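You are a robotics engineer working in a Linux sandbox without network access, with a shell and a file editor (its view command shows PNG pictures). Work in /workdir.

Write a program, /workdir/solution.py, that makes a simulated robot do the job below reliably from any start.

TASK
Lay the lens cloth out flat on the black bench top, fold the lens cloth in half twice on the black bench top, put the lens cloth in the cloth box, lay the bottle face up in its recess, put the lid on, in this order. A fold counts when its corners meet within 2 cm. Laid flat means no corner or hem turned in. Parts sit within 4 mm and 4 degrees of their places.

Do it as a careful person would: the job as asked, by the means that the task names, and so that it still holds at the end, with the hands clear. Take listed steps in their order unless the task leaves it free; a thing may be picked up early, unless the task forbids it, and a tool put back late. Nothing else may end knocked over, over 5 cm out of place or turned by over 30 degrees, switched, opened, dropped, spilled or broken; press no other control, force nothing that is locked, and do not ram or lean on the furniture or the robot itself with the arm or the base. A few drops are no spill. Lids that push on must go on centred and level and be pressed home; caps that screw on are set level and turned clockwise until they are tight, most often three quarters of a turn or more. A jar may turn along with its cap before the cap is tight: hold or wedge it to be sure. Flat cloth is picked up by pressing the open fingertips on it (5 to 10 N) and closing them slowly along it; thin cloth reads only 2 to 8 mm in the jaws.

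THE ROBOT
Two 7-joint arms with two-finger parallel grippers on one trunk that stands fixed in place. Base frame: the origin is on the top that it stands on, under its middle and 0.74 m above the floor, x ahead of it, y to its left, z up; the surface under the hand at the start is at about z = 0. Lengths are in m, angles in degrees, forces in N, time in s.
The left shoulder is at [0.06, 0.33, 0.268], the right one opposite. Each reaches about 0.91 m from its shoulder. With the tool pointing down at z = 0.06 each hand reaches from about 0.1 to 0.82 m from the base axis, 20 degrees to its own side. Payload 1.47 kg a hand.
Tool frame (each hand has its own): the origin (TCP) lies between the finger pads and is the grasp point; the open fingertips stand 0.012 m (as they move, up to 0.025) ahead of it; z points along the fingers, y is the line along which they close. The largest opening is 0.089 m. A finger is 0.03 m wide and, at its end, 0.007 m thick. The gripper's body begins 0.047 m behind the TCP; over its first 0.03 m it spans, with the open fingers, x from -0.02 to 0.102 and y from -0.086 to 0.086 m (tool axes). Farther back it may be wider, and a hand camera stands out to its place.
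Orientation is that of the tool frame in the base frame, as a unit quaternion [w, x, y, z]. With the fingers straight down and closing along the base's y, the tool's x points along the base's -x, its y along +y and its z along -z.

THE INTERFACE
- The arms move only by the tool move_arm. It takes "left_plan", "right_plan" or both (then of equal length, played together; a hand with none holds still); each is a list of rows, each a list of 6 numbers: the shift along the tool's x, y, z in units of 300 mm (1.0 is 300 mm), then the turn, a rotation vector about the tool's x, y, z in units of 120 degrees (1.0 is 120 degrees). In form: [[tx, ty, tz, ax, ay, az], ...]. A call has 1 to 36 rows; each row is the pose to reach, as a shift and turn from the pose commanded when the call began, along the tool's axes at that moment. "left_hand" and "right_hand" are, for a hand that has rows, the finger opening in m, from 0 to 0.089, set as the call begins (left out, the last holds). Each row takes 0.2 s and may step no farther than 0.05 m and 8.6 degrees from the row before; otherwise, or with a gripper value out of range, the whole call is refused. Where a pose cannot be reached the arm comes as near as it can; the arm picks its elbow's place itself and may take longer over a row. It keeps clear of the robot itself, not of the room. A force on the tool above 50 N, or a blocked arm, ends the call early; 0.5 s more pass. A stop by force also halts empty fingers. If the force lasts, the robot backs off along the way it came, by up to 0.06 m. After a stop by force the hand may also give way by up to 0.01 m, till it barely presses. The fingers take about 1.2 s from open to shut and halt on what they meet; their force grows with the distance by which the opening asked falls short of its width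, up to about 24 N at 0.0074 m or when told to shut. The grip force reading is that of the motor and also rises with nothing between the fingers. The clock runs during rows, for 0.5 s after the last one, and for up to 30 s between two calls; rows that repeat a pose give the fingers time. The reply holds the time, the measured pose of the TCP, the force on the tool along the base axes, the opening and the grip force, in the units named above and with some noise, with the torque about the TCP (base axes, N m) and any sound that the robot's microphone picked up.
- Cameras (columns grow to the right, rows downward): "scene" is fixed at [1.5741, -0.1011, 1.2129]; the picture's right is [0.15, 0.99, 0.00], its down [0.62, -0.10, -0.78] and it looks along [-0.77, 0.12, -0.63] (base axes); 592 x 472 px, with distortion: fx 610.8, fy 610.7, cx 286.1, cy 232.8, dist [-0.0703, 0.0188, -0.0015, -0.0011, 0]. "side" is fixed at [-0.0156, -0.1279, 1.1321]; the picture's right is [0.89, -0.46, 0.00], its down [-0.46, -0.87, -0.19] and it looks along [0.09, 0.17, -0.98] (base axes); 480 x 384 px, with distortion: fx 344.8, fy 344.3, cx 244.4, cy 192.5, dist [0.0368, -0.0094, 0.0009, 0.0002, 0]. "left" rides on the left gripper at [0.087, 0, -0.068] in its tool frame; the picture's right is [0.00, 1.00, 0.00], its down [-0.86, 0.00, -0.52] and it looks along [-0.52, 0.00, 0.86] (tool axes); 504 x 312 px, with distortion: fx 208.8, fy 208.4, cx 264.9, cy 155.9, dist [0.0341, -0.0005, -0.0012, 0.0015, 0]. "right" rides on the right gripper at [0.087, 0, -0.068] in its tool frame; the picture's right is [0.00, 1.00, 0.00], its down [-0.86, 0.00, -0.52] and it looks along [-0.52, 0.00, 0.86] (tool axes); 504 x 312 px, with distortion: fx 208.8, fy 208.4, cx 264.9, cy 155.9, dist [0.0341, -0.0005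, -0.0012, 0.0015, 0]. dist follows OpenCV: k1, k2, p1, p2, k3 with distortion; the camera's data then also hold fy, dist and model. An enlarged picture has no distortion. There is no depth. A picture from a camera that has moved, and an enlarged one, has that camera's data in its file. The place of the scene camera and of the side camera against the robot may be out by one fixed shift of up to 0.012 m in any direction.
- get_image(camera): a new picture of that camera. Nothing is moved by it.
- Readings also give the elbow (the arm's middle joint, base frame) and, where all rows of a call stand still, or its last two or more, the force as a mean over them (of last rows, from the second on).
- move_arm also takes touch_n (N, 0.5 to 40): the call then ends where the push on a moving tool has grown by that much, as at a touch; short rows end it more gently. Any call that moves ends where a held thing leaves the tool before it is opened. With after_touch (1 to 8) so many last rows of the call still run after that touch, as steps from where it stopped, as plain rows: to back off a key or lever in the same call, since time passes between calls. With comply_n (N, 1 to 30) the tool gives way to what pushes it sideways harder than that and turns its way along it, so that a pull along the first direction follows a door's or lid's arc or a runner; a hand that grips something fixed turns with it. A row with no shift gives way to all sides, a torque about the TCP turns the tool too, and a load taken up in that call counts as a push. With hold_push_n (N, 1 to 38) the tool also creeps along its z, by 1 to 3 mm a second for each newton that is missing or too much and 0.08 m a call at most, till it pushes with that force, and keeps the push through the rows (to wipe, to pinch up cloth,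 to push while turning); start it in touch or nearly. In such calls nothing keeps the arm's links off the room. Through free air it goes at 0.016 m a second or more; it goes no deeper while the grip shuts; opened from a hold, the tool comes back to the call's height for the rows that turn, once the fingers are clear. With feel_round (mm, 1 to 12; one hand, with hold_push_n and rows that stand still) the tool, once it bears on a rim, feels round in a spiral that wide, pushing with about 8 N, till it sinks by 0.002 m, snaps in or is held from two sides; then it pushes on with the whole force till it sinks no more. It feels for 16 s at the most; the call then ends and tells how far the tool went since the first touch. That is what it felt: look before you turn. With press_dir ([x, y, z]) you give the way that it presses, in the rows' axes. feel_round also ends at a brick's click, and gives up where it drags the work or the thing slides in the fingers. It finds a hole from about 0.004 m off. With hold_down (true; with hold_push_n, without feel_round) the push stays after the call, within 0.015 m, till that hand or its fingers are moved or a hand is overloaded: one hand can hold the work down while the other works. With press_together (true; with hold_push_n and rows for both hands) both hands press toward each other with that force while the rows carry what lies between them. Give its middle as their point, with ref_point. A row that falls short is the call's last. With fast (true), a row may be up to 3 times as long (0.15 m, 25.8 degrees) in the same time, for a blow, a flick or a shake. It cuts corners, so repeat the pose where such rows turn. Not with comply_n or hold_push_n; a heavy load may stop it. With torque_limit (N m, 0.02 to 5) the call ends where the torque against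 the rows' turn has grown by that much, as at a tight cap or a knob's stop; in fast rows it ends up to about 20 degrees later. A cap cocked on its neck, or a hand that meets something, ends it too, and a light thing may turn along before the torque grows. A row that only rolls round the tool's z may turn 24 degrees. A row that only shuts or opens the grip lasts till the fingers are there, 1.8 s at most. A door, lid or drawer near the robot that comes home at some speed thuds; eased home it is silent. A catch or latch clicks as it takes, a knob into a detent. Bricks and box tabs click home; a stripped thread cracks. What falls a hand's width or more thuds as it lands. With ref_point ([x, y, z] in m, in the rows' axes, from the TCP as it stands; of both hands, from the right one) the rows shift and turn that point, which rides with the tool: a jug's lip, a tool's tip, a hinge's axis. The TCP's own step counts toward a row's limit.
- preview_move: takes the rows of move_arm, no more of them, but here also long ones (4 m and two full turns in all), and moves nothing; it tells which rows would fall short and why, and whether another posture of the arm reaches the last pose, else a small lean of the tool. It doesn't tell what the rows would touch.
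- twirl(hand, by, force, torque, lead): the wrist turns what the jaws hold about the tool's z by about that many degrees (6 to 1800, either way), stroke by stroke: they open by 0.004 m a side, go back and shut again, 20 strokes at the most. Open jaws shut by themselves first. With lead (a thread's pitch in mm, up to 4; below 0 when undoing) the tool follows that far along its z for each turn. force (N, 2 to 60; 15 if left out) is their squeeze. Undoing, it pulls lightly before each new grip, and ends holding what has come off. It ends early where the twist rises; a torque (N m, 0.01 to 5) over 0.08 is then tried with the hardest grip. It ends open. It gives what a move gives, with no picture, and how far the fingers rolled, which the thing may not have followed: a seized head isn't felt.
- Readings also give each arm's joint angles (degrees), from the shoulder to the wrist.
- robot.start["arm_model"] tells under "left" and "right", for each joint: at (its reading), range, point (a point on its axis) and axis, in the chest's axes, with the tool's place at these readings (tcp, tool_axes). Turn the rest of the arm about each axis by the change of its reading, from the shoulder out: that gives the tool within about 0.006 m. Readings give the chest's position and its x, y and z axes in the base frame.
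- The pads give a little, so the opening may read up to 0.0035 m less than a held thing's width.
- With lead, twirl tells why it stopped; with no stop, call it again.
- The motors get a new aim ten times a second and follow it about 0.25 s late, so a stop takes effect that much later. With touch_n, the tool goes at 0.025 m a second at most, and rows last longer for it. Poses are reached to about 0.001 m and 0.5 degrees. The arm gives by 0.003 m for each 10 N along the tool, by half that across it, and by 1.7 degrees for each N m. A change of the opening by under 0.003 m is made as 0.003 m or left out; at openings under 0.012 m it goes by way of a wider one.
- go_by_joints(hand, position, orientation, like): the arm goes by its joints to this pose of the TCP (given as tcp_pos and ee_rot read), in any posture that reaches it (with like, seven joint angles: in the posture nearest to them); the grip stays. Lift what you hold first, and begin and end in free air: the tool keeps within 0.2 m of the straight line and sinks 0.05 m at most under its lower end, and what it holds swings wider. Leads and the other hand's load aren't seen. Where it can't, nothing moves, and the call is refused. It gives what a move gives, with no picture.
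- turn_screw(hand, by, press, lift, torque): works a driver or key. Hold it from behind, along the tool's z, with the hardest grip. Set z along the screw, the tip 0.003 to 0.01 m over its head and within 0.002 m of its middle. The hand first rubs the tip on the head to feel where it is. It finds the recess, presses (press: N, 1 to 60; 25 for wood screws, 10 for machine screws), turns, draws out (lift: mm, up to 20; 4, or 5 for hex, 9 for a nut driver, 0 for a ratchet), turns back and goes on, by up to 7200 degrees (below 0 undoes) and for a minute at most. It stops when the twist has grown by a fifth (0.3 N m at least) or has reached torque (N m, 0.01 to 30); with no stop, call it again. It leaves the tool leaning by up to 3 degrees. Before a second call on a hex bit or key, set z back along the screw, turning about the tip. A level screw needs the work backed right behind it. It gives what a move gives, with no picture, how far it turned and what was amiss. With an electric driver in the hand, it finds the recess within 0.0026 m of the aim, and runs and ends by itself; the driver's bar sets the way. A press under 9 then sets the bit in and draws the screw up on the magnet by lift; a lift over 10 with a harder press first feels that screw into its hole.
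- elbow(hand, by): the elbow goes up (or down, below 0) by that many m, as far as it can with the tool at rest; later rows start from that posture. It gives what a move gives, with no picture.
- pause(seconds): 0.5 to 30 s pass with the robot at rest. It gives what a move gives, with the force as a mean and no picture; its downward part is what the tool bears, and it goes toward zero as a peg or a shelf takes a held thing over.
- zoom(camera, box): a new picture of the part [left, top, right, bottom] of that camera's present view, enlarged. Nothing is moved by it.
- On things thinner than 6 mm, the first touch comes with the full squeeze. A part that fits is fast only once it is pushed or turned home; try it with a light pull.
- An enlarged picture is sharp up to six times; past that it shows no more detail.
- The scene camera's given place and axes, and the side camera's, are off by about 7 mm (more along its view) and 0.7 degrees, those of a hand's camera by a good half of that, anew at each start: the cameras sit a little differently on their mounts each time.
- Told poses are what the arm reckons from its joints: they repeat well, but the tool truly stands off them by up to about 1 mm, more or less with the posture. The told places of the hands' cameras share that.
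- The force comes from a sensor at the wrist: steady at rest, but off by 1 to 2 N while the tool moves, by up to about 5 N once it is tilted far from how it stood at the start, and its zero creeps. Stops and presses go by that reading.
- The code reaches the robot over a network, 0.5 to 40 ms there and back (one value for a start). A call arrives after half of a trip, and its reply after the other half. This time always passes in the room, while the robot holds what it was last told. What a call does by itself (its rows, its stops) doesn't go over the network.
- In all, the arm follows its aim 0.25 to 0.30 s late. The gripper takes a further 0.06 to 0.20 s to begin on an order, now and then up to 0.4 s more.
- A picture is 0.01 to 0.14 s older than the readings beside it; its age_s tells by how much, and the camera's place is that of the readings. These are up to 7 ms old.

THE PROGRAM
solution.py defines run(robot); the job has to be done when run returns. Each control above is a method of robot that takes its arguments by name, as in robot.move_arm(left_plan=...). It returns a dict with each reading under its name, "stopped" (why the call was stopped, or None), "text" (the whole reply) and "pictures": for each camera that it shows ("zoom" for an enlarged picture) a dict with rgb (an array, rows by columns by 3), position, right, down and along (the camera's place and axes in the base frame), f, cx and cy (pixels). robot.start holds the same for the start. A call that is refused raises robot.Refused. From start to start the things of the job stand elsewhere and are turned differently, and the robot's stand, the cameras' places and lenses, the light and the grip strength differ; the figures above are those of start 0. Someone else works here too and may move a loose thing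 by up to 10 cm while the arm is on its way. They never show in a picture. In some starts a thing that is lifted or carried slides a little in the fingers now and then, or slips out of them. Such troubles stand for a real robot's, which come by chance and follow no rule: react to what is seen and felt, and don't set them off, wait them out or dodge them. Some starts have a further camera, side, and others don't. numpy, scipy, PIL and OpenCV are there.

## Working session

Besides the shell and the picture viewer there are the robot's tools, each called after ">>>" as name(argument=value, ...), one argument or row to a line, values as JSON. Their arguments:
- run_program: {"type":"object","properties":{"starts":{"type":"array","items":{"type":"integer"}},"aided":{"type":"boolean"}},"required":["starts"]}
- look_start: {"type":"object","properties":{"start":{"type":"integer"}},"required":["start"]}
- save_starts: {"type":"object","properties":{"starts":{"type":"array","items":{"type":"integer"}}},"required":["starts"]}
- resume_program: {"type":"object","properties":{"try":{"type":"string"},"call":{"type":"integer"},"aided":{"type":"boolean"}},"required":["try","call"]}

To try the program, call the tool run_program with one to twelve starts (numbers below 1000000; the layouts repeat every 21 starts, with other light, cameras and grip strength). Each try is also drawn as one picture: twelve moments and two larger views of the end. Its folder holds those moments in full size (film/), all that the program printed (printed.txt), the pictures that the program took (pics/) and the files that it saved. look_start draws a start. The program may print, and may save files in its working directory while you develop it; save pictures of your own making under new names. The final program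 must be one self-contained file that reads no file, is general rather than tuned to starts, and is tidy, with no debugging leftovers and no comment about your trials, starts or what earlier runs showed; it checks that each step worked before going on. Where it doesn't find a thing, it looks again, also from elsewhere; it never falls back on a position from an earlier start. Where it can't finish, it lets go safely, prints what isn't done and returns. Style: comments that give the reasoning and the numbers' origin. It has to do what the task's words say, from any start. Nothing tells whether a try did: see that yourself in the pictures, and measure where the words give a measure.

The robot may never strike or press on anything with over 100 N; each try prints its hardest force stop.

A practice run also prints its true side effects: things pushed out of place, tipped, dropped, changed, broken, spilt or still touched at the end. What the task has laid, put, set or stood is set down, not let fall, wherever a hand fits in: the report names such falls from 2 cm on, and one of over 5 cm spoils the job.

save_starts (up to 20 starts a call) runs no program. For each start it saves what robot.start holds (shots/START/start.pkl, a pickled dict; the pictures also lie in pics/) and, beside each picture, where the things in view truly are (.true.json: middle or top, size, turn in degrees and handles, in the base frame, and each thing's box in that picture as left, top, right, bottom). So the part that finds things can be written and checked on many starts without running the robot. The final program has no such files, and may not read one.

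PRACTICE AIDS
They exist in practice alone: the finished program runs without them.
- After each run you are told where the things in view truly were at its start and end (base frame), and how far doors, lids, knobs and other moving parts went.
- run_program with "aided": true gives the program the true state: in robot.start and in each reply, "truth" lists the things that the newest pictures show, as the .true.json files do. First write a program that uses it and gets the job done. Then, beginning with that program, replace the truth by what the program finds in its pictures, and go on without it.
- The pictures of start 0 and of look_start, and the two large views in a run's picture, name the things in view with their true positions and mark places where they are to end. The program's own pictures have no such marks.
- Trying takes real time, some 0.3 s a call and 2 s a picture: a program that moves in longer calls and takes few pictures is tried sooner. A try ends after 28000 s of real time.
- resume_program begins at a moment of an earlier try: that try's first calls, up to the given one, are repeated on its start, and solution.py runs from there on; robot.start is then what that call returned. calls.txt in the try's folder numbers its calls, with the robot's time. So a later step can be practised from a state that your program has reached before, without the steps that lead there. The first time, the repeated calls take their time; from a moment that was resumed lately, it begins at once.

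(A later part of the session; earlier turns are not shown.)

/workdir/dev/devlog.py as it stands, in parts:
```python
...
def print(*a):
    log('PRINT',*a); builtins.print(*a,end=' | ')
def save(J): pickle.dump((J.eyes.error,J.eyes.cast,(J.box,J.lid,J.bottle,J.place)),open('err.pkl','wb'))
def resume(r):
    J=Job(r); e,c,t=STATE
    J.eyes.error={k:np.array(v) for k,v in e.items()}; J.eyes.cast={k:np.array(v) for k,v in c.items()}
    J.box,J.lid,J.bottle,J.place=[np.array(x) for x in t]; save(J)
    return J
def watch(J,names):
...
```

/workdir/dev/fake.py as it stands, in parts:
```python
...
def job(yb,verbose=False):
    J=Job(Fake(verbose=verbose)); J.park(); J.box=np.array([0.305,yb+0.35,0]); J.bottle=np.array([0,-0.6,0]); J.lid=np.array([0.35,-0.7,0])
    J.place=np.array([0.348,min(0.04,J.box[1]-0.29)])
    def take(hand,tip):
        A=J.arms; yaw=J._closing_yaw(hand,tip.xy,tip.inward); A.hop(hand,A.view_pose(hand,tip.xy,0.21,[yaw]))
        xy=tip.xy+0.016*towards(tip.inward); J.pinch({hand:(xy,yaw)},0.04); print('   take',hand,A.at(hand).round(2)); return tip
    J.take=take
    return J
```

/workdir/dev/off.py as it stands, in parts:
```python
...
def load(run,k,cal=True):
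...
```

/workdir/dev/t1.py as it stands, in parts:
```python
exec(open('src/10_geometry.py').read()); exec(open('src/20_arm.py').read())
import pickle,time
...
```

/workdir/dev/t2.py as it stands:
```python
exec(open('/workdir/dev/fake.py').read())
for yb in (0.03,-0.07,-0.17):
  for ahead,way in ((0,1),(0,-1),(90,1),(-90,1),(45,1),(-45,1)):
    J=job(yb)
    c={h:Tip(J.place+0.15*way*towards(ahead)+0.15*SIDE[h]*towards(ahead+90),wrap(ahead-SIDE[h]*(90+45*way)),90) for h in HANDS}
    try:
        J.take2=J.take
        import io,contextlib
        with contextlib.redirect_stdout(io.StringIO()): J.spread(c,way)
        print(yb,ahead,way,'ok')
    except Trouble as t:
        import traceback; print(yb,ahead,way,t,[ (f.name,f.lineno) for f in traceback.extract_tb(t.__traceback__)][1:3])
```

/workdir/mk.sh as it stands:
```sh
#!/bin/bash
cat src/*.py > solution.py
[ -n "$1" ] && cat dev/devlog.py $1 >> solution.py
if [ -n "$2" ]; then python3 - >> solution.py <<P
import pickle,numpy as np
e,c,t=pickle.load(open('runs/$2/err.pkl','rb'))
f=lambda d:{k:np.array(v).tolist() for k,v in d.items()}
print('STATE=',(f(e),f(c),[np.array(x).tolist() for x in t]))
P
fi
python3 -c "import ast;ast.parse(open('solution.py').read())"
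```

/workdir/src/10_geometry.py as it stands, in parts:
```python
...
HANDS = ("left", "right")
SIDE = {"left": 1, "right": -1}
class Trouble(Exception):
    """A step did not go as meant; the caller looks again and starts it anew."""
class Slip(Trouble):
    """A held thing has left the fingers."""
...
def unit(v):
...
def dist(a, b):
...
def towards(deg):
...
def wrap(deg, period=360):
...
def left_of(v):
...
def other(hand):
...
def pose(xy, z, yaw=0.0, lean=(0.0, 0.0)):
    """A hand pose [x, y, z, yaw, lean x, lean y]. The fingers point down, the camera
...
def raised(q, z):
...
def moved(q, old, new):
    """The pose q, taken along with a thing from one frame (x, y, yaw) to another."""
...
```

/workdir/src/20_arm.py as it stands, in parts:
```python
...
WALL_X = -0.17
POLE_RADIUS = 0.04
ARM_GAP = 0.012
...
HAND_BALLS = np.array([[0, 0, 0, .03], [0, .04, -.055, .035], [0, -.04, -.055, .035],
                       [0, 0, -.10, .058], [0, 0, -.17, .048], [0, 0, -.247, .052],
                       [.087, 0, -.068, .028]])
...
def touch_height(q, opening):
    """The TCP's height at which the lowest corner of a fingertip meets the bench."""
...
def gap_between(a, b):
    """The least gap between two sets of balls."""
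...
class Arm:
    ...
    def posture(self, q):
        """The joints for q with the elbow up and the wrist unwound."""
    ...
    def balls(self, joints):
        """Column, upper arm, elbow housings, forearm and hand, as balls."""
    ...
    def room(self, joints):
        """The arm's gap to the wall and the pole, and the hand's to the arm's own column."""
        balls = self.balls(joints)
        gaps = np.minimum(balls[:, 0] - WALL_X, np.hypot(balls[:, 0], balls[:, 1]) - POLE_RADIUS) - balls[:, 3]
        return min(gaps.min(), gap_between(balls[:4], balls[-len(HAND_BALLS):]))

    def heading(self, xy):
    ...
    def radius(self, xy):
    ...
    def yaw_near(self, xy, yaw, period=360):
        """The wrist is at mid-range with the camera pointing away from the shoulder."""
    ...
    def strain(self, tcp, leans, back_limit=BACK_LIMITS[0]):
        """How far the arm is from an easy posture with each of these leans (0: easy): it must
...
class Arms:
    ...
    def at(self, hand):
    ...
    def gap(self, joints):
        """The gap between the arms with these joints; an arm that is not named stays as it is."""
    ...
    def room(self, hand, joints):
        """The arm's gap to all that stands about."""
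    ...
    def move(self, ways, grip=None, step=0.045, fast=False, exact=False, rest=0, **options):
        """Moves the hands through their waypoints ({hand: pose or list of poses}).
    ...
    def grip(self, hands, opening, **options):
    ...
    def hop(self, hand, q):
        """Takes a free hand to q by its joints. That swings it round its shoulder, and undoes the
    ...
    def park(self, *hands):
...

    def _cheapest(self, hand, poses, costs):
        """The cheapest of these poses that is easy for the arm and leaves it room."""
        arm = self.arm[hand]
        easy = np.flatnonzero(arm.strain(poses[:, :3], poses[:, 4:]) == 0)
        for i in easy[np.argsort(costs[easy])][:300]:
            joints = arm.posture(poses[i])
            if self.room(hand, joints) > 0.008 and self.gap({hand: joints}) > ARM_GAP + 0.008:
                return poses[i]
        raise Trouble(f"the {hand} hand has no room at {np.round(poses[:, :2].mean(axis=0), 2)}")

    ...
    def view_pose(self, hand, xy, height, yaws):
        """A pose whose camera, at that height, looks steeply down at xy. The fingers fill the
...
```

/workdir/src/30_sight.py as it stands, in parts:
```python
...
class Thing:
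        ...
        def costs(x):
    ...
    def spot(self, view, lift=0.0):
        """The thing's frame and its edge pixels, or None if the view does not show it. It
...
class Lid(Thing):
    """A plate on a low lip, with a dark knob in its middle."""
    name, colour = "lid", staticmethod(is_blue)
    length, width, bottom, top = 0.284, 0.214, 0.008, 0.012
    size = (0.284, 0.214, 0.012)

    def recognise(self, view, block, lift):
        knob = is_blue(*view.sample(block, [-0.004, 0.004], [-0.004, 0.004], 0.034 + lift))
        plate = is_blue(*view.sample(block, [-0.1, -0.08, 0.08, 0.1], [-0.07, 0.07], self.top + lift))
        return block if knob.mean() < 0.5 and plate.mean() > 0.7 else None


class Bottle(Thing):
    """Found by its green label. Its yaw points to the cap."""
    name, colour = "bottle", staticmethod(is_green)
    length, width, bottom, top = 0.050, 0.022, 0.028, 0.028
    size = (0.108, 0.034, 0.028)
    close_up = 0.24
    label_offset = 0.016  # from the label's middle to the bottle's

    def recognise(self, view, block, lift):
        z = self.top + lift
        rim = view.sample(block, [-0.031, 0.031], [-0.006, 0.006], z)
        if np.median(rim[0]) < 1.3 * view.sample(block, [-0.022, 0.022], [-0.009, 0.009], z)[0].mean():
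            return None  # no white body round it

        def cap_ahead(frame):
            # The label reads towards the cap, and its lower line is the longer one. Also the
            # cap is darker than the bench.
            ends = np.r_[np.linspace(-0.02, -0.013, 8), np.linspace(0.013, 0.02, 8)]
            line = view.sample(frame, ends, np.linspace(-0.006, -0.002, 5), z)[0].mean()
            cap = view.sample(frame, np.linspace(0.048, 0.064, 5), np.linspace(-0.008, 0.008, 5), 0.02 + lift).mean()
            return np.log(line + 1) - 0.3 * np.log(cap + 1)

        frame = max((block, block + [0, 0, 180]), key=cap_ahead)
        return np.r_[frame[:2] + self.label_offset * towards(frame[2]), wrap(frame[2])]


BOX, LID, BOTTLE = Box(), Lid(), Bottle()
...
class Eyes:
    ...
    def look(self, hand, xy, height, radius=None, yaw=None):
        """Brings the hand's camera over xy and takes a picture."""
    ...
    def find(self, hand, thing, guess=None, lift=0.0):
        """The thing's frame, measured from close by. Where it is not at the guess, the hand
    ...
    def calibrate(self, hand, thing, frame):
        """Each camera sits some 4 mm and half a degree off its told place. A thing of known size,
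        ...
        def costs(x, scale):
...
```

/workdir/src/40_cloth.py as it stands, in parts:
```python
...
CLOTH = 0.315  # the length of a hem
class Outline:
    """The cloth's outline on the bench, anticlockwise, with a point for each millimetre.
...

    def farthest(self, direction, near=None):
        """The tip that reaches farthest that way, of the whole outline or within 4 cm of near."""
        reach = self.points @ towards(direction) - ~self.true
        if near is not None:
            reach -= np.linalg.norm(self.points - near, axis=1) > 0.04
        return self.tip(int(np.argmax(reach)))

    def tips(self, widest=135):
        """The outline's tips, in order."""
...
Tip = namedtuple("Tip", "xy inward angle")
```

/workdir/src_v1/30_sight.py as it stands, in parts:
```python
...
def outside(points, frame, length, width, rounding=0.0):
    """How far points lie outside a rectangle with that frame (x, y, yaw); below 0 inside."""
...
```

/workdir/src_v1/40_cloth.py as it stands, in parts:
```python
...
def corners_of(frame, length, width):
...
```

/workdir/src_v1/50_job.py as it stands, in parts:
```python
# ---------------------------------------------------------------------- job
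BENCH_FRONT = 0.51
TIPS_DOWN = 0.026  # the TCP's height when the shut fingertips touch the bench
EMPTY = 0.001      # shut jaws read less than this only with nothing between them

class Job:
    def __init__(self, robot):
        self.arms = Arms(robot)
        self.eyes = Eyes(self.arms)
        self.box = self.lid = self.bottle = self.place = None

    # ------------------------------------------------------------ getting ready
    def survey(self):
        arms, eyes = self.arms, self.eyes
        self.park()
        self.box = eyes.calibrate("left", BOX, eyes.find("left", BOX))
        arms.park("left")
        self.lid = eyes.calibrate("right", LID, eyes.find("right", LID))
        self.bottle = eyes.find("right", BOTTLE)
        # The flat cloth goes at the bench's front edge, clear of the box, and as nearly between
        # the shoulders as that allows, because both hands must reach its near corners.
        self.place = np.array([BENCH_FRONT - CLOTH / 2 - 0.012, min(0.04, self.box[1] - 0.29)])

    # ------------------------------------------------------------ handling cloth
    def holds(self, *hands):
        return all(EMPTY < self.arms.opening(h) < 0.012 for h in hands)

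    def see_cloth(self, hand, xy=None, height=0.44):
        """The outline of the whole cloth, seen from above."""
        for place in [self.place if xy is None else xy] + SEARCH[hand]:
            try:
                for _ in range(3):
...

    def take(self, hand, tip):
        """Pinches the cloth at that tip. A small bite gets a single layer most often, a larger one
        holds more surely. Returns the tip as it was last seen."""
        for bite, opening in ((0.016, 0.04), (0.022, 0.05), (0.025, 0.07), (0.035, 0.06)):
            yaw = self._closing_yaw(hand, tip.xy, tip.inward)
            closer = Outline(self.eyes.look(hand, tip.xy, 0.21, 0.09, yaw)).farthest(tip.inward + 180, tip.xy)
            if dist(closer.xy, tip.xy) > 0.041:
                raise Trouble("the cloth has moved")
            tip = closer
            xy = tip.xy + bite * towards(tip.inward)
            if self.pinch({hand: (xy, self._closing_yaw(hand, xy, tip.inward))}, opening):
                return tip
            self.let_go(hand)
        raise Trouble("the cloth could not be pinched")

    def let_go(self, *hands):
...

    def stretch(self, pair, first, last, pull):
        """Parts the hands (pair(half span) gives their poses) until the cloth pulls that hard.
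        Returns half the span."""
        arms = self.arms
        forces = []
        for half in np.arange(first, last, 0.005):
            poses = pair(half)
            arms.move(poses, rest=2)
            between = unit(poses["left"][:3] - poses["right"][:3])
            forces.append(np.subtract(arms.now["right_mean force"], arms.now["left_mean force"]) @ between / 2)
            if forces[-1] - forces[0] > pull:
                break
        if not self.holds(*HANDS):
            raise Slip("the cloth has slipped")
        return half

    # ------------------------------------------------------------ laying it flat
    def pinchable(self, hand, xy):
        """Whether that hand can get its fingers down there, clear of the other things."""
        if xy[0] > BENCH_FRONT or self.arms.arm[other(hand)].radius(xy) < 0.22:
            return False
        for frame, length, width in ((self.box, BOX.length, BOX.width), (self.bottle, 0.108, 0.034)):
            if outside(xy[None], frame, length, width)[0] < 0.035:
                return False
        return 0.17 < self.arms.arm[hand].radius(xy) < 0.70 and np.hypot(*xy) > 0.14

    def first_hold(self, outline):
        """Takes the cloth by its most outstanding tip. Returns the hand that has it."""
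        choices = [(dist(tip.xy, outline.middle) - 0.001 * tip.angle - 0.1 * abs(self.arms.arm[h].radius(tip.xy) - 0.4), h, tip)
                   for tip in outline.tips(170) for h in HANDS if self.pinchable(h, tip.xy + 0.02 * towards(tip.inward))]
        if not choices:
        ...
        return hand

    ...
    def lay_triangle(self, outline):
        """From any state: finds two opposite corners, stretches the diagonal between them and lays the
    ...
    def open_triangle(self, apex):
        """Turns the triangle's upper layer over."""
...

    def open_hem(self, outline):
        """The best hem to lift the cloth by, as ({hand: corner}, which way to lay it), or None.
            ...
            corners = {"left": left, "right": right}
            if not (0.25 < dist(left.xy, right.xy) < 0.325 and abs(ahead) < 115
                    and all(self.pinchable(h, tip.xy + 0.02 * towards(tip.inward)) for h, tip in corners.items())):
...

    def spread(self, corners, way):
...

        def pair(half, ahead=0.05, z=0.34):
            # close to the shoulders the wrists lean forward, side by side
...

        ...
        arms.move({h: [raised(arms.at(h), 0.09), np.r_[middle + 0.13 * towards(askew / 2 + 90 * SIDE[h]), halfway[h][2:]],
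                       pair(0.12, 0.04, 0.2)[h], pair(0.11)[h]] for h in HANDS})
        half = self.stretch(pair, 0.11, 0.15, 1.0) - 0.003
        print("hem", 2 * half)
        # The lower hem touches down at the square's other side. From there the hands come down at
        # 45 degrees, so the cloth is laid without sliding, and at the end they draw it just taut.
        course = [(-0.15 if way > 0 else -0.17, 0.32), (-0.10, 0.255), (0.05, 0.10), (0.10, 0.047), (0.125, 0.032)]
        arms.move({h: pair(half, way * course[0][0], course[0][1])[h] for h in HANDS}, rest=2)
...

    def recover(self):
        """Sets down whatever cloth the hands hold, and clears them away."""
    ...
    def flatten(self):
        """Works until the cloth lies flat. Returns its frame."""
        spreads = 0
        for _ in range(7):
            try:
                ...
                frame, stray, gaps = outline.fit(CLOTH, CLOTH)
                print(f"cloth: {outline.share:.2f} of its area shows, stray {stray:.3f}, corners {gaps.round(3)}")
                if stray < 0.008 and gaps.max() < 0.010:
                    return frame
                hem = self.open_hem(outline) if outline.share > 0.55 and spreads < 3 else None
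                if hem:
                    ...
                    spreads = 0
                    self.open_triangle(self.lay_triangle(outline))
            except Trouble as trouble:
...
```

```bash
cd /workdir && python3 - <<'E'
def sub(f,old,new):
    s=open(f).read(); assert s.count(old)==1,(f,old,s.count(old)); open(f,'w').write(s.replace(old,new))
f='src/20_arm.py'
sub(f,'''        """The arm's gap to the wall and the pole, and the hand's to the arm's own column."""''','''        """The arm's gap to the wall and the pole, the hand's to the arm's own column, and the
        camera's to the bench."""''')
sub(f,"gap_between(balls[:4], balls[-len(HAND_BALLS):]))","gap_between(balls[:4], balls[-len(HAND_BALLS):]), balls[-1, 2] - balls[-1, 3])")
sub(f,'''    def _cheapest(self, hand, poses, costs):
        """The cheapest of these poses that is easy for the arm and leaves it room."""
        arm = self.arm[hand]
        easy = np.flatnonzero(arm.strain(poses[:, :3], poses[:, 4:]) == 0)
        for i in easy[np.argsort(costs[easy])][:300]:
            joints = arm.posture(poses[i])
            if self.room(hand, joints) > 0.008 and self.gap({hand: joints}) > ARM_GAP + 0.008:
                return poses[i]
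''','''    def suits(self, hand, q):
        """Whether that pose is easy for the arm and leaves it room."""
        arm = self.arm[hand]
        if arm.strain(q[:3], q[None, 4:])[0] > 0 or abs(wrap(q[3] - arm.heading(q))) > 150:
            return False
        joints = arm.posture(q)
        return self.room(hand, joints) > 0.008 and self.gap({hand: joints}) > ARM_GAP + 0.008

    def _cheapest(self, hand, poses, costs):
        easy = np.flatnonzero(self.arm[hand].strain(poses[:, :3], poses[:, 4:]) == 0)
        for i in easy[np.argsort(costs[easy])][:300]:
            if self.suits(hand, poses[i]):
                return poses[i]
''')
f='src/30_sight.py'
sub(f,'''    size = (0.284, 0.214, 0.012)
''','''    size = (0.284, 0.214, 0.012)
    # It is held by the knob: that is so thick, the fingertips stay so high, and the hand may be so turned.
    thickness, tips_at, turns = 0.030, 0.015, (0, 90, 180, 270)
''')
sub(f,'''    close_up = 0.24
''','''    thickness, tips_at, turns = 0.034, 0.010, (0, 180)
    close_up = 0.24
''')
f='src/40_cloth.py'
sub(f,'''        """The tip that reaches farthest that way, of the whole outline or within 4 cm of near."""
        reach = self.points @ towards(direction) - ~self.true
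        if near is not None:
            reach -= np.linalg.norm(self.points - near, axis=1) > 0.04
        return self.tip(int(np.argmax(reach)))
''','''        """The tip that reaches farthest that way within 4 cm of near; on a plain edge, the nearest point."""
        away = np.linalg.norm(self.points - near, axis=1)
        return self.tip(int(np.argmax(self.points @ towards(direction) - 0.25 * away - (away > 0.04) - ~self.true)))
''')
sub(f,"def farthest(self, direction, near=None):","def farthest(self, direction, near):")
E
cat > src/50_rigid.py <<'E'
# ------------------------------------------------------------- rigid things
BENCH_FRONT = 0.51
BOX_FLOOR = 0.004
LID_SEAT = 0.042   # the lid rises by this from the bench to its seat: the box's height less its lip
RECESS = -0.100    # the places of the bottle's recess and of the cloth's compartment along the box
COMPARTMENT = 0.038


class Porter:
    """Finds and carries the box's lid and the bottle."""

    def __init__(self, arms, eyes):
        self.arms, self.eyes = arms, eyes
        self.things = arms.things

    def locate(self, thing, hand):
        """Measures where the thing now stands. If that hand does not find it, the other one searches."""
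        guess = self.things.get(thing)
        for searcher in (hand, other(hand)):
            self.arms.park(other(searcher))
            try:
                self.things[thing] = self.eyes.find(searcher, thing, guess)
                return self.things[thing]
            except Trouble as trouble:
                print(f"{searcher} hand: {trouble}")
        raise Trouble(f"the {thing.name} was not found")

    def grips(self, hand, thing, frame, goal, lift=0.0, floor=0.0):
        """The poses for taking the thing at its frame and for putting it down at the goal, either way
        round, or None. They lean as little as will do, and only about the line of closing, so that
        the pads stay flat on the thing. Leaning away from the camera lets that see what is held."""
        for lean in sorted(range(-42, 22, 3), key=lambda degrees: max(-degrees, 3 * degrees)):
            pairs = []
            for turn in thing.turns:
                q = pose(frame[:2], 0, frame[2] + turn, lean * towards(frame[2] + turn))
                q[2] = touch_height(q, thing.thickness) + thing.tips_at
                pairs += [[raised(q, q[2] + lift), raised(moved(q, frame, goal + [0, 0, flip]), q[2] + floor)] for flip in (0, 180)]
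            for pair in pairs:
                for q in pair:
                    q[3] = self.arms.arm[hand].yaw_near(q, q[3])
            for first, last in sorted(pairs, key=lambda p: 2 * abs(p[1][3] - p[0][3]) + abs(p[0][3] - self.arms.arm[hand].heading(frame))):
                if all(self.arms.suits(hand, raised(q, q[2] + up)) for q in (first, last) for up in (0, 0.06)):
                    return first, last
        return None

    def pick_up(self, hand, thing, q, spare):
        """Closes the fingers on the thing, coming down with that much to spare between them."""
        arms = self.arms
        arms.hop(hand, raised(q, 0.12))
        arms.grip([hand], thing.thickness + spare)
        arms.move({hand: raised(q, max(q[2] + 0.03, 0.08))}, exact=True)
        if arms.move({hand: q}, exact=True, touch_n=6):
            raise Trouble(f"the fingers met something above the {thing.name}")
        arms.grip([hand], 0.0)
        self._check_grip(hand, thing)

    def _check_grip(self, hand, thing):
        if abs(self.arms.opening(hand) - thing.thickness + 0.001) > 0.004:
            raise Slip(f"the {thing.name} is not in the fingers")

    def swing(self, hand, thing, goal):
        """Takes the held thing to the goal pose at that pose's height: round the arm's column, and
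        turning it mostly where it is farther from that."""
        arm, start = self.arms.arm[hand], self.arms.at(hand)
        headings, radii = [arm.heading(start), arm.heading(goal)], [arm.radius(start), arm.radius(goal)]
        turn = arm.yaw_near(goal, goal[3]) - start[3]
        way = [raised(start, goal[2])]
        for t in np.linspace(0, 1, 3 + int(max(abs(turn), np.ptp(headings)) / 12))[1:]:
            xy = arm.shoulder[:2] + np.interp(t, [0, 1], radii) * towards(np.interp(t, [0, 1], headings))
            share = t ** 2 if radii[1] > radii[0] else 1 - (1 - t) ** 2
            way.append(moved(way[0], np.r_[start[:2], 0], np.r_[xy, turn * share]))
        self.arms.move({hand: way}, step=0.03, exact=thing is LID)
        self.arms.move({hand: goal}, exact=True)
        self._check_grip(hand, thing)

    def lower(self, hand, q):
        """Lowers the held thing until it stands. Returns how far above q that is."""
        self.arms.move({hand: raised(q, q[2] - 0.006)}, exact=True, touch_n=5)
        return self.arms.at(hand)[2] - q[2]

    def release(self, hand, thing, spare=0.012):
        self.arms.grip([hand], thing.thickness + spare)
        self.arms.move({hand: raised(self.arms.at(hand), 0.135)})

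    def shift(self, thing, goal):
        """Has the right hand put the thing at the goal on the bench."""
        self.locate(thing, "right")
        self.arms.park("left")
        frame = self.things.pop(thing)
        try:
            poses = self.grips("right", thing, frame, goal)
            if poses is None:
                raise Trouble(f"the {thing.name} is out of the right hand's reach")
            first, last = poses
            self.pick_up("right", thing, first, 0.03)
            self.swing("right", thing, raised(last, last[2] + 0.045))
            self.arms.move({"right": raised(last, last[2] + 0.01)}, exact=True)
            self.lower("right", last)
            self.release("right", thing)
            frame = goal
        finally:
            self.things[thing] = frame


E
git -C /workdir status >/dev/null 2>&1; mv src/50_job.py src/60_job.py; python3 - <<'E'
f='/workdir/src/60_job.py'
s=open(f).read()
def cut(a,b,new):
    global s
    i=s.index(a); j=s.index(b,i); s=s[:i]+new+s[j:]
s=s.replace("BENCH_FRONT = 0.51\n","")
cut("        self.box = self.lid","    # ------------------------------------------------------------ handling cloth",'''        self.porter = Porter(self.arms, self.eyes)
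        self.things = self.arms.things
        self.place = None

    # ------------------------------------------------------------ getting ready
    def survey(self):
        arms, eyes = self.arms, self.eyes
        for hand, thing in (("left", BOX), ("right", LID)):
            self.park()
            self.things[thing] = eyes.calibrate(hand, thing, eyes.find(hand, thing))
        self.porter.locate(BOTTLE, "right")
        # The flat cloth goes at the bench's front edge, clear of the box, and as nearly between
        # the shoulders as that allows, because both hands must work close to them.
        box_edge = corners_of(self.things[BOX], *BOX.size[:2])[:, 1].min()
        self.place = np.array([BENCH_FRONT - CLOTH / 2 - 0.01, min(0.04, box_edge - CLOTH / 2 - 0.04)])

    def make_room(self):
        """Moves the bottle and the lid out of the cloth's way, if they are in it."""
        def within(thing, frame, length, width):
            ring = corners_of(self.things[thing], *thing.size[:2])
            return outside(np.vstack([np.linspace(ring[i - 1], ring[i], 12) for i in range(4)]), frame, length, width).min() < 0

        zone = (np.r_[self.place + [0.03, 0], 0], CLOTH + 0.10, CLOTH + 0.14)
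        lid_aside = np.array([0.385, self.place[1] - 0.345, 0])
        if within(BOTTLE, *zone) or (within(LID, *zone) and within(BOTTLE, lid_aside, 0.30, 0.23)):
            self.porter.shift(BOTTLE, np.array([0.08, -0.145, 85]))  # between the right column and the pole
        if within(LID, *zone):
            self.porter.shift(LID, lid_aside)

''')
s=s.replace('''        for frame, length, width in ((self.box, BOX.length, BOX.width), (self.bottle, 0.108, 0.034)):
            if outside(xy[None], frame, length, width)[0] < 0.035:
                return False
''','''        if any(outside(xy[None], frame, *thing.size[:2])[0] < 0.038 for thing, frame in self.things.items()):
            return False
''')
cut("    def first_hold(","    def open_hem(",'''    def first_hold(self, outline, preferred):
        """Takes the cloth by its most outstanding tip. Returns the hand that has it."""
        choices = [(dist(tip.xy, outline.middle) - 0.001 * tip.angle - 0.1 * abs(self.arms.arm[h].radius(tip.xy) - 0.4)
                    + 0.05 * (h == preferred), h, tip)
                   for tip in outline.tips(170) for h in HANDS if self.pinchable(h, tip.xy + 0.02 * towards(tip.inward))]
        for _, hand, tip in sorted(choices, key=lambda choice: -choice[0]):
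            try:
                self.arms.park(other(hand))
                self.take(hand, tip)
                return hand
            except Trouble as trouble:
                print(f"taking the cloth: {trouble}")
                self.recover()
        raise Trouble("no tip of the cloth is in reach")

    def trail(self, hand):
        """Lets the cloth hang from the hand and trails it down on the bench, so that what hung lowest,
        which is a corner, becomes its tail. Returns the outline and the tail's index in it."""
        arms, y, side = self.arms, self.place[1], SIDE[hand]
        way = [pose((0.37, y + side * out), z) for out, z in ((-0.14, 0.47), (0.08, 0.32), (0.24, 0.17), (0.34, 0.095))]
        arms.move({hand: [raised(arms.at(hand), 0.12), raised(way[0], 0.25)]})
        arms.move({hand: way[0]}, step=0.016, rest=3)  # slowly, or it leaves the bench swinging
        arms.move({hand: way[1:]})
        if not self.holds(hand):
            raise Slip("the cloth has slipped")
        outline = Outline(self.eyes.look(other(hand), np.array([0.36, y - side * 0.03]), 0.38, 0.25, 0))
        return outline, int(np.argmax(np.linalg.norm(outline.points - arms.at(hand)[:2], axis=1)))

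    def unfurl(self, outline):
        """From any state to one with a free hem. One hand gets a corner, the other a point on a hem near
        the opposite corner. The cloth hangs folded along the line between them; as that misses the
        diagonal, the larger part juts out with two neighbouring corners when it is laid down."""
        arms = self.arms
        keeper = "right" if self.place[1] > -0.04 else "left"  # it will end the farther from its column
        hand = self.first_hold(outline, other(keeper))
        for trails in range(4):
            outline, tail = self.trail(hand)
            axis = outline.points[tail] - arms.at(hand)[:2]
            print("trail", hand, round(np.linalg.norm(axis), 3))
            # only from a corner does the cloth trail much longer than a hem
            if hand == keeper and (np.linalg.norm(axis) > 0.35 or trails > 1):
                break
            self.take(other(hand), outline.tip(tail))
            self.let_go(hand)
            arms.park(hand)
            hand = other(hand)
        beside = (tail + np.r_[-80:-55, 55:80]) % len(outline.points)
        sideways = np.abs((outline.points[beside] - outline.points[tail]) @ left_of(unit(axis)))
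        self.take(other(hand), outline.tip(beside[np.argmax(sideways)]), bites=BITES[1:])
        apex = 35 * SIDE[hand]
        middle = self.place - [0.055, 0.03 * (hand == "left")]

        def pair(half, ahead=0.22, z=0.32):
            return {h: pose(middle + ahead * towards(apex) + half * towards(apex + 90 * SIDE[h]), z, apex) for h in HANDS}

        arms.move({h: [raised(arms.at(h), 0.14), pair(0.13)[h]] for h in HANDS})
        half = self.stretch(pair, 0.13, 0.21)
        print("diagonal", round(2 * half, 3))
        arms.move({h: [pair(half, ahead, z)[h] for ahead, z in ((0.25, 0.29), (0.19, 0.24), (0.02, 0.07), (0, 0.04))] for h in HANDS})
        self.let_go(*HANDS)

''')
s=s.replace('''    def take(self, hand, tip):
        """Pinches the cloth at that tip. A small bite gets a single layer most often, a larger one
        holds more surely. Returns the tip as it was last seen."""
        for bite, opening in ((0.016, 0.04), (0.022, 0.05), (0.025, 0.07), (0.035, 0.06)):''','''    def take(self, hand, tip, bites=BITES):
        """Pinches the cloth at that tip. Returns the tip as it was last seen."""
        for bite, opening in bites:''')
s=s.replace('''

class Job:''','''
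# How far inside a tip the fingers close, and from what opening. A small bite gets a single
# layer most often, a larger one holds more surely.
BITES = ((0.016, 0.04), (0.022, 0.05), (0.025, 0.07), (0.035, 0.06))


class Job:''')
cut("    def stretch(","    # ------------------------------------------------------------ laying it flat",'''    def stretch(self, pair, first, last):
        """Parts the hands (pair(half span) gives their poses) until the cloth pulls, which it does all at
        once. Returns half the span at which it was last slack."""
        arms = self.arms
        forces = []
        for half in np.arange(first, last, 0.005):
            poses = pair(half)
            arms.move(poses, rest=2)
            between = unit(poses["left"][:3] - poses["right"][:3])
            forces.append(np.subtract(arms.now["right_mean force"], arms.now["left_mean force"]) @ between / 2)
            if forces[-1] - forces[0] > 0.9:
                break
        if not self.holds(*HANDS):
            raise Slip("the cloth has slipped")
        return half - 0.005

''')
s=s.replace("0.25 < dist(left.xy, right.xy) < 0.325","0.25 < dist(left.xy, right.xy) < 0.335")
s=s.replace("half = self.stretch(pair, 0.11, 0.15, 1.0) - 0.003","half = self.stretch(pair, 0.115, 0.155)").replace("pair(0.11)[h]]","pair(0.115)[h]]").replace("z=0.34):","z=0.345):")
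s=s.replace("course = [(-0.15 if way > 0 else -0.17, 0.32), (-0.10, 0.255), (0.05, 0.10), (0.10, 0.047), (0.125, 0.032)]",
 "course = [(-0.175, 0.335), (-0.15, 0.305), (0.105, 0.05), (0.13, 0.032)]")
s=s.replace("self.open_triangle(self.lay_triangle(outline))","self.unfurl(outline)").replace("outline.share > 0.55 and","outline.share > 0.45 and")
s=s.replace('print(f"cloth: {outline.share:.2f} of its area shows, stray {stray:.3f}, corners {gaps.round(3)}")','print(f"share {outline.share:.2f} stray {stray:.3f} {(gaps*1000).round()}")').replace('print("hem", 2 * half)','print("hem", round(2 * half, 3))')
open(f,'w').write(s)
f='/workdir/dev/devlog.py'
s=open(f).read()
s=s.replace("(J.box,J.lid,J.bottle,J.place)),open","(J.things[BOX],J.things[LID],J.things[BOTTLE],J.place)),open").replace("J.box,J.lid,J.bottle,J.place=","J.things[BOX],J.things[LID],J.things[BOTTLE],J.place=")
open(f,'w').write(s)
f='/workdir/dev/fake.py'
s=open(f).read()
s=s.replace("J.box=np.array([0.305,yb+0.35,0]); J.bottle=np.array([0,-0.6,0]); J.lid=np.array([0.35,-0.7,0])","J.things.update({BOX:np.array([0.305,yb+0.35,0])})").replace("J.place=np.array([0.348,min(0.04,J.box[1]-0.29)])","J.place=np.array([0.3425,min(0.04,yb+0.35-0.3025)])").replace("def take(hand,tip):","def take(hand,tip,bites=None):")
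s+='''
def layout(s):
    T={}
    for f in glob.glob(f'/workdir/shots/{s}/pics/*.true.json'):
        for t in json.load(open(f))['things']:
            if 'centre' in t: T[t['name']]=t
    l=T['box lid']; b=T['cleaner bottle']
    return T['cloth box']['centre'][1]-0.35,np.r_[l['centre'][:2],l['yaw']+90],np.r_[b['centre'][:2],b['yaw']]
def where(t):
    import traceback; return str(t)+' '+str([(f.name,f.lineno) for f in traceback.extract_tb(t.__traceback__)][1:4])
'''
open(f,'w').write(s)
E
cat > dev/t8.py <<'E'
exec(open('/workdir/dev/fake.py').read())
for s in range(21):
    yb,lid,bot=layout(s); res=[]
    for mode in ('room','bottle','lid'):
        J=job(yb); J.things[LID]=lid; J.things[BOTTLE]=bot; P=J.porter; P._check_grip=lambda *a:None
        def loc(th,h,J=J):
            J.arms.park(other(h)); xy=J.things[th][:2]; J.arms.hop(h,J.arms.view_pose(h,xy,th.close_up,J.arms.arm[h].heading(xy)+np.array([0,-45,45,-90,90])))
        P.locate=loc; n=[]; f=P.shift; P.shift=lambda th,g,f=f,n=n:(n.append(th.name),f(th,g))
        try:
            J.make_room()
            if mode!='room': P.shift(BOTTLE,np.r_[J.place,90])
            if mode=='lid': del J.things[BOTTLE]; P.shift(LID,np.r_[J.place-[0,0.02],0])
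            res.append(n if mode=='room' else 'ok')
        except Trouble as t: res.append(where(t))
    print(s,res)
E
python3 dev/t8.py
```

```text
0 [['lid'], 'ok', 'ok']
1 [['lid'], "the right arm has no room that way [('<lambda>', 8), ('shift', 96), ('swing', 72)]", "the right arm has no room that way [('<lambda>', 8), ('shift', 96), ('swing', 72)]"]
2 [[], "the right arm has no room that way [('<lambda>', 8), ('shift', 96), ('swing', 72)]", "the right arm has no room that way [('<lambda>', 8), ('shift', 96), ('swing', 72)]"]
3 [['lid'], 'ok', 'ok']
4 [['lid'], 'ok', 'ok']
5 ["the bottle is out of the right hand's reach [('make_room', 39), ('<lambda>', 8), ('shift', 93)]", "the bottle is out of the right hand's reach [('make_room', 39), ('<lambda>', 8), ('shift', 93)]", "the bottle is out of the right hand's reach [('make_room', 39), ('<lambda>', 8), ('shift', 93)]"]
6 [['bottle', 'lid'], 'ok', 'ok']
7 [[], 'ok', 'ok']
8 [['lid'], "the right arm has no room that way [('<lambda>', 8), ('shift', 96), ('swing', 72)]", "the right arm has no room that way [('<lambda>', 8), ('shift', 96), ('swing', 72)]"]
9 [['lid'], 'ok', 'ok']
10 [[], 'ok', 'ok']
11 ["the bottle is out of the right hand's reach [('make_room', 39), ('<lambda>', 8), ('shift', 93)]", "the bottle is out of the right hand's reach [('make_room', 39), ('<lambda>', 8), ('shift', 93)]", "the bottle is out of the right hand's reach [('make_room', 39), ('<lambda>', 8), ('shift', 93)]"]
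12 [['lid'], 'ok', 'ok']
13 [[], 'ok', 'ok']
14 [[], 'ok', 'ok']
15 [[], 'ok', 'ok']
16 ["the bottle is out of the right hand's reach [('make_room', 39), ('<lambda>', 8), ('shift', 93)]", "the bottle is out of the right hand's reach [('make_room', 39), ('<lambda>', 8), ('shift', 93)]", "the bottle is out of the right hand's reach [('make_room', 39), ('<lambda>', 8), ('shift', 93)]"]
17 [['lid'], "the right arm has no room that way [('<lambda>', 8), ('shift', 96), ('swing', 72)]", "the right arm has no room that way [('<lambda>', 8), ('shift', 96), ('swing', 72)]"]
18 [[], 'ok', 'ok']
19 [[], 'ok', 'ok']
20 [[], 'ok', 'ok']
```

```bash
cd /workdir && cat >> dev/fake.py <<'E'
def why(A,h,j):
    arm=A.arm[h]; b=arm.balls(j)
    d=dict(wall=(b[:,0]-WALL_X-b[:,3]),pole=np.hypot(b[:,0],b[:,1])-POLE_RADIUS-b[:,3])
    o={k:(round(v.min(),3),int(v.argmin())) for k,v in d.items()}; o['col']=round(gap_between(b[:4],b[-7:]),3); o['cam']=round(b[-1,2]-b[-1,3],3); o['all']=round(A.room(h,j),3); o['gap']=round(A.gap({h:j}),3)
    return {k:(tuple(map(float,v)) if isinstance(v,tuple) else float(v)) for k,v in o.items()}
E
cat > dev/t9.py <<'E'
exec(open('/workdir/dev/fake.py').read())
for s in (1,2,8,17):
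    yb,lid,bot=layout(s); J=job(yb); A=J.arms
    g=J.porter.grips('right',BOTTLE,bot,np.r_[J.place,90]); print(s,bot,g[0].round(2),g[1].round(2),why(A,'right',A.arm['right'].posture(g[0])))
for s in (5,11,16):
    yb,lid,bot=layout(s); J=job(yb); A=J.arms
    g=J.porter.grips('right',BOTTLE,bot,np.r_[J.place,90]); print(s,bot,g and (g[0].round(2),g[1].round(2)))
for lean in (0,-9,-18,-27):
  for yaw in (85,-95):
    q=pose((0.08,-0.145),0.035,yaw,lean*towards(yaw)); print(yaw,lean,A.arm['right'].strain(q[:3],q[None,4:]),why(A,'right',A.arm['right'].posture(q)))
E
python3 dev/t9.py
```

```text
1 [   0.036   -0.148 -133.   ] [  0.04  -0.15   0.04 227.     8.18   8.78] [  0.34   0.04   0.04  90.     0.   -12.  ] {'wall': (0.13, 20.0), 'pole': (0.038, 15.0), 'col': 0.051, 'cam': 0.095, 'all': 0.038, 'gap': 0.319}
2 [  0.023  -0.206 -93.   ] [ 0.02 -0.21  0.04 87.    1.1  20.97] [ 0.34  0.04  0.04 90.    0.   21.  ] {'wall': (0.119, 16.0), 'pole': (0.029, 19.0), 'col': 0.03, 'cam': 0.043, 'all': 0.029, 'gap': 0.327}
8 [  0.031  -0.193 150.   ] [  0.03  -0.19   0.04 -30.   -20.78  12.  ] [  0.34   0.04   0.04 -90.     0.    24.  ] {'wall': (0.062, 19.0), 'pole': (0.061, 19.0), 'col': 0.018, 'cam': 0.108, 'all': 0.018, 'gap': 0.365}
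17 [ 0.002 -0.137 74.   ] [  0.    -0.14   0.04 254.     1.65   5.77] [ 0.34  0.04  0.04 90.    0.   -6.  ] {'wall': (0.1, 15.0), 'pole': (0.021, 19.0), 'col': 0.043, 'cam': 0.086, 'all': 0.021, 'gap': 0.323}
5 [   0.127   -0.17  -157.   ] (array([  0.13,  -0.17,   0.04, 203.  ,  22.09,   9.38]), array([  0.34,   0.04,   0.04,  90.  ,  -0.  , -24.  ]))
11 [  0.2    -0.237 -91.   ] (array([  0.2 ,  -0.24,   0.04, -91.  ,   0.58,  32.99]), array([  0.34,   0.04,   0.04, -90.  ,   0.  ,  33.  ]))
16 [   0.132   -0.2   -172.   ] (array([  0.13,  -0.2 ,   0.04, 188.  ,  35.65,   5.01]), array([  0.34,   0.04,   0.04,  90.  ,  -0.  , -36.  ]))
85 0 [0.0351] {'wall': (0.101, 8.0), 'pole': (0.037, 20.0), 'col': 0.06, 'cam': 0.075, 'all': 0.037, 'gap': 0.291}
-95 0 [0.0351] {'wall': (0.045, 8.0), 'pole': (0.068, 17.0), 'col': 0.001, 'cam': 0.075, 'all': 0.001, 'gap': 0.348}
85 -9 [0.0869] {'wall': (0.094, 8.0), 'pole': (0.043, 20.0), 'col': 0.026, 'cam': 0.088, 'all': 0.026, 'gap': 0.303}
-95 -9 [0.] {'wall': (0.053, 8.0), 'pole': (0.043, 19.0), 'col': 0.013, 'cam': 0.088, 'all': 0.013, 'gap': 0.315}
85 -18 [0.2054] {'wall': (0.079, 8.0), 'pole': (0.046, 20.0), 'col': -0.001, 'cam': 0.089, 'all': -0.001, 'gap': 0.306}
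-95 -18 [0.] {'wall': (0.075, 8.0), 'pole': (0.019, 19.0), 'col': 0.028, 'cam': 0.099, 'all': 0.019, 'gap': 0.278}
85 -27 [0.098] {'wall': (0.132, 8.0), 'pole': (0.049, 8.0), 'col': -0.039, 'cam': 0.086, 'all': -0.039, 'gap': 0.3}
-95 -27 [0.] {'wall': (0.102, 8.0), 'pole': (0.004, 19.0), 'col': 0.044, 'cam': 0.107, 'all': 0.004, 'gap': 0.243}
```

```bash
cd /workdir && python3 - <<'E'
def cut(f,a,b,new):
    s=open(f).read(); i=s.index(a); j=s.index(b,i); open(f,'w').write(s[:i]+new+s[j:])
def sub(f,old,new):
    s=open(f).read(); assert s.count(old)==1,(f,old,s.count(old)); open(f,'w').write(s.replace(old,new))
f='src/50_rigid.py'
cut(f,"    def swing(","    def lower(",'''    def swing(self, hand, thing, goal):
        """Takes the held thing to the goal pose, at that pose's height. Beside the arm's column it goes
        round that, and it is turned mostly where it is the farthest from it."""
        arm = self.arms.arm[hand]
        pivot = np.r_[arm.shoulder[:2], 0]

        def to_front(q):
            excess = arm.heading(q) - np.clip(arm.heading(q), -45, 45)
            return [moved(q, pivot, pivot - [0, 0, turn]) for turn in np.linspace(0, excess, 1 + int(abs(excess) / 10 + 0.99))]

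        out, back = to_front(raised(self.arms.at(hand), goal[2])), to_front(goal)[::-1]
        first, last = out[-1], back[0]
        turn = arm.yaw_near(last, last[3]) - first[3]
        for t in np.linspace(0, 1, 3 + int(abs(turn) / 12))[1:-1]:
            share = t ** 2 if arm.radius(last) > arm.radius(first) else 1 - (1 - t) ** 2
            out.append(moved(first, np.r_[first[:2], 0], np.r_[first[:2] + t * (last - first)[:2], turn * share]))
        self.arms.move({hand: out + back}, step=0.03, exact=thing is LID)
        self.arms.move({hand: goal}, exact=True)
        self._check_grip(hand, thing)

''')
cut(f,"    def shift(","            first, last = poses",'''    def shift(self, thing, goals):
        """Has the right hand put the thing on the bench, at the first of the goals that it can reach."""
        self.locate(thing, "right")
        self.arms.park("left")
        frame = self.things.pop(thing)
        try:
            for goal in goals:
                poses = self.grips("right", thing, frame, goal)
                if poses is not None:
                    break
            else:
                raise Trouble(f"the {thing.name} is out of the right hand's reach")
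''')
f='src/10_geometry.py'
open(f,'a').write('''def apart(frame, size, other_frame, other_size):
    """How far the edge of one rectangle stays outside another."""
    ring = corners_of(frame, *size[:2])
    edge = np.vstack([np.linspace(ring[i - 1], ring[i], 15) for i in range(4)])
    return outside(edge, other_frame, *other_size[:2]).min()


''')
f='src/60_job.py'
cut(f,"        def within(thing","    # ------------------------------------------------------------ handling cloth",'''        zone = (np.r_[self.place + [0.02, 0], 0], (CLOTH + 0.11, CLOTH + 0.14))
        lid_aside = np.array([0.385, self.place[1] - 0.345, 0])
        lid_goes = apart(self.things[LID], LID.size, *zone) < 0
        taken = [zone] + [(lid_aside, np.add(LID.size, 0.02))] * int(lid_goes)
        bottle = self.things[BOTTLE]
        if any(apart(bottle, BOTTLE.size, *area) < 0 for area in taken):
            # The room that is left lies round the right column; the bench ends 0.955 right of the box.
            arm, taken = self.arms.arm["right"], taken + [(self.things[LID], LID.size)]
            spots = [np.r_[arm.shoulder[:2] + radius * towards(heading), heading + askew] for radius in (0.16, 0.19, 0.22)
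                     for heading in range(-90, 91, 10) for askew in (0, bottle[2] - arm.heading(bottle))]
            spots = [spot for spot in spots if spot[1] > self.things[BOX][1] - 0.88
                     and all(apart(spot, BOTTLE.size, *area) > 0.01 for area in taken)]
            self.porter.shift(BOTTLE, sorted(spots, key=lambda spot: dist(spot[:2], bottle[:2])))
        if lid_goes:
            self.porter.shift(LID, [lid_aside])

''')
E
sed -i 's/P.shift(BOTTLE,np.r_\[J.place,90\])/P.shift(BOTTLE,[np.r_[J.place,90]])/; s/P.shift(LID,np.r_\[J.place-\[0,0.02\],0\])/P.shift(LID,[np.r_[J.place-[0,0.02],0]])/; s/res.append(n if mode/res.append((n,J.things[BOTTLE].round(2)) if mode/' dev/t8.py; time python3 dev/t8.py
```

```text
0 [(['lid'], array([ 0.1 , -0.17, 38.  ])), 'ok', 'ok']
1 [(['lid'], array([   0.04,   -0.15, -133.  ])), 'ok', 'ok']
2 [([], array([  0.02,  -0.21, -93.  ])), 'ok', 'ok']
3 [(['lid'], array([  0.11,  -0.57, 136.  ])), 'ok', 'ok']
4 [(['bottle', 'lid'], array([ 0.1 , -0.11, 80.  ])), 'ok', 'ok']
5 [(['bottle'], array([   0.06,   -0.17, -134.24])), 'ok', 'ok']
6 [(['bottle', 'lid'], array([ 0.1 , -0.11, 80.  ])), 'ok', 'ok']
7 [([], array([  0.08,  -0.57, -36.  ])), 'ok', 'ok']
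8 [(['lid'], array([  0.03,  -0.19, 150.  ])), 'ok', 'ok']
9 [(['lid'], array([  0.18,  -0.52, -88.  ])), 'ok', 'ok']
10 [([], array([ -0.01,  -0.49, 101.  ])), 'ok', 'ok']
11 ["the right arm has no room that way [('make_room', 44), ('<lambda>', 8), ('shift', 103)]", "the right arm has no room that way [('make_room', 44), ('<lambda>', 8), ('shift', 103)]", "the right arm has no room that way [('make_room', 44), ('<lambda>', 8), ('shift', 103)]"]
12 [(['lid'], array([  0.12,  -0.16, -64.  ])), 'ok', 'ok']
13 [([], array([  0.16,  -0.48, -74.  ])), 'ok', 'ok']
14 [([], array([  0.07,  -0.17, -77.  ])), 'ok', 'ok']
15 [([], array([ 0.08, -0.56, 59.  ])), 'ok', 'ok']
16 [(['bottle', 'lid'], array([   0.06,   -0.17, -142.97])), 'ok', 'ok']
17 [(['lid'], array([ 0.  , -0.14, 74.  ])), 'ok', 'ok']
18 [([], array([   0.12,   -0.55, -118.  ])), 'ok', 'ok']
19 [([], array([   0.08,   -0.13, -148.  ])), 'ok', 'ok']
20 [([], array([  0.05,  -0.57, 157.  ])), 'ok', 'ok']
real	0m21.025s
user	0m21.002s
sys	0m0.204s
```

```bash
cd /workdir && sed -n 103p src/50_rigid.py; cat > dev/t9.py <<'E'
exec(open('/workdir/dev/fake.py').read())
yb,lid,bot=layout(11); J=job(yb,True); J.things[LID]=lid; J.things[BOTTLE]=bot; P=J.porter; P._check_grip=lambda *a:None; A=J.arms
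P.locate=lambda *a:None
try: J.make_room()
except Trouble as t:
    import traceback; print([(f.name,f.lineno) for f in traceback.extract_tb(t.__traceback__)]); print(A.at('right'),A.joints('right'),why(A,'right',A.joints('right')))
E
python3 dev/t9.py
```

```text
            self.pick_up("right", thing, first, 0.03)
[('<module>', 4), ('make_room', 44), ('shift', 103), ('pick_up', 49), ('hop', 279)]
[ 0.42 -0.45  0.26 -0.   -0.    0.  ] [-16.6026 -18.4867  -1.6342 130.3686  -0.5665  68.1028 -17.9439] {'wall': (0.081, 6.0), 'pole': (0.17, 8.0), 'col': 0.263, 'cam': 0.3, 'all': 0.081, 'gap': 0.414}
```

```bash
cd /workdir && cat >> dev/t9.py <<'E'
q=pose((0.2,-0.237),0.12,-91,(0.58,33))
for z in (0.04,0.1,0.12): print(why(A,'right',A.arm['right'].posture(raised(q,z))),A.arm['right'].posture(raised(q,z)))
for j in np.linspace(A.joints('right'),A.arm['right'].posture(q),6): print(why(A,'right',j))
E
python3 dev/t9.py
```

```text
[('<module>', 4), ('make_room', 44), ('shift', 103), ('pick_up', 49), ('hop', 279)]
[ 0.42 -0.45  0.26 -0.   -0.    0.  ] [-16.6026 -18.4867  -1.6342 130.3686  -0.5665  68.1028 -17.9439] {'wall': (0.081, 6.0), 'pole': (0.17, 8.0), 'col': 0.263, 'cam': 0.3, 'all': 0.081, 'gap': 0.414}
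{'wall': (0.083, 8.0), 'pole': (0.133, 13.0), 'col': 0.056, 'cam': 0.116, 'all': -0.018, 'gap': 0.334} [ 20.4044 -14.6514  37.0987 167.6634 -11.6861  52.4598 154.8878]
{'wall': (0.013, 8.0), 'pole': (0.119, 13.0), 'col': 0.054, 'cam': 0.176, 'all': 0.013, 'gap': 0.335} [ 23.8416 -30.6297  35.1524 165.5153  -2.7905  67.2279 143.6253]
{'wall': (-0.003, 8.0), 'pole': (0.116, 13.0), 'col': 0.056, 'cam': 0.196, 'all': -0.003, 'gap': 0.337} [ 24.0204 -34.6503  34.4712 164.0887  -1.8021  71.9166 140.9936]
{'wall': (0.081, 6.0), 'pole': (0.17, 8.0), 'col': 0.263, 'cam': 0.3, 'all': 0.081, 'gap': 0.414}
{'wall': (0.063, 6.0), 'pole': (0.161, 8.0), 'col': 0.225, 'cam': 0.265, 'all': 0.063, 'gap': 0.409}
{'wall': (0.046, 6.0), 'pole': (0.166, 8.0), 'col': 0.177, 'cam': 0.237, 'all': 0.046, 'gap': 0.416}
{'wall': (0.033, 6.0), 'pole': (0.184, 8.0), 'col': 0.129, 'cam': 0.218, 'all': 0.033, 'gap': 0.415}
{'wall': (0.023, 8.0), 'pole': (0.154, 12.0), 'col': 0.087, 'cam': 0.208, 'all': 0.023, 'gap': 0.377}
{'wall': (-0.003, 8.0), 'pole': (0.116, 13.0), 'col': 0.056, 'cam': 0.196, 'all': -0.003, 'gap': 0.337}
```

```bash
cd /workdir && sed -i 's/arms.hop(hand, raised(q, 0.12))/arms.hop(hand, arms.arm[hand].eased(raised(q, 0.12)))/' src/50_rigid.py && python3 dev/t8.py | grep -c "'ok', 'ok'"; python3 dev/t2.py | grep -v ok; cat > dev/t10.py <<'E'
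exec(open('/workdir/dev/fake.py').read())
for yb in (0.13,0.03,-0.07,-0.17):
    J=job(yb); A=J.arms
    class O:
        pass
    def trail(hand):
        y,side=J.place[1],SIDE[hand]
        way=[pose((0.37,y+side*out),z) for out,z in ((-0.14,0.47),(0.08,0.32),(0.24,0.17),(0.34,0.095))]
        A.move({hand:[raised(A.at(hand),0.12),raised(way[0],0.25)]+way}); A.hop(other(hand),A.view_pose(other(hand),np.array([0.36,y-side*0.03]),0.38,[0]))
        o=O(); t=np.array([0.37,y-side*0.06]); k=np.arange(400); k=np.where(k>200,k-400,k)*0.001
        o.points=t+np.c_[k*0.7,side*np.abs(k)*0.7]; o.tip=lambda i:Tip(o.points[i],90*side,90); return o,0
    J.trail=trail
    def fh(o,h): J.take(h,Tip(np.array([0.3,yb]),0,90)); return h
    J.first_hold=fh
    try: J.unfurl(None); print(yb,'ok',A.at('left'),A.at('right'))
    except Trouble as t: print(yb,where(t))
E
python3 dev/t10.py | grep -v "take\|trail \|diag"
cat > dev/exp5.py <<'E'
def main(r):
    J=Job(r); J.survey(); save(J)
    watch(J,['unfurl','spread'])
    J.make_room(); save(J)
    J.flatten()
    print('FLAT at',r.t)
E
sed -i 's/for _ in range(7):/for _ in range(5):/' src/60_job.py; ./mk.sh dev/exp5.py
```

```text
20
0.03 90 1 the arms would meet [('spread', 251), ('move', 242)]
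-0.07 0 -1 the left arm has no room that way [('spread', 260), ('wipe_off', 124)]
-0.07 45 1 the left hand has no room at [0.34 0.17] [('spread', 238), ('take', 30)]
-0.17 0 -1 the left arm has no room that way [('spread', 260), ('wipe_off', 124)]
-0.17 45 1 the left arm has no room that way [('spread', 238), ('take', 30)]
0.13 ok [  0.4022   0.2038   0.12   -35.       0.       0.    ] [  0.1728  -0.1238   0.12   -35.0017   4.8034   8.7714]
0.03 ok [  0.4022   0.2038   0.12   -35.       0.       0.    ] [  0.1728  -0.1238   0.12   -35.0017   4.8034   8.7714]
-0.07 ok [  0.4022   0.1413   0.12   -35.      -0.       0.    ] [  0.1728  -0.1863   0.12   -35.0015  12.0525  15.3299]
-0.17 ok [ 0.1728  0.0113  0.12   34.9998  0.0004  0.0009] [ 0.4022 -0.3163  0.12   35.     -0.0001 -0.0001]
```

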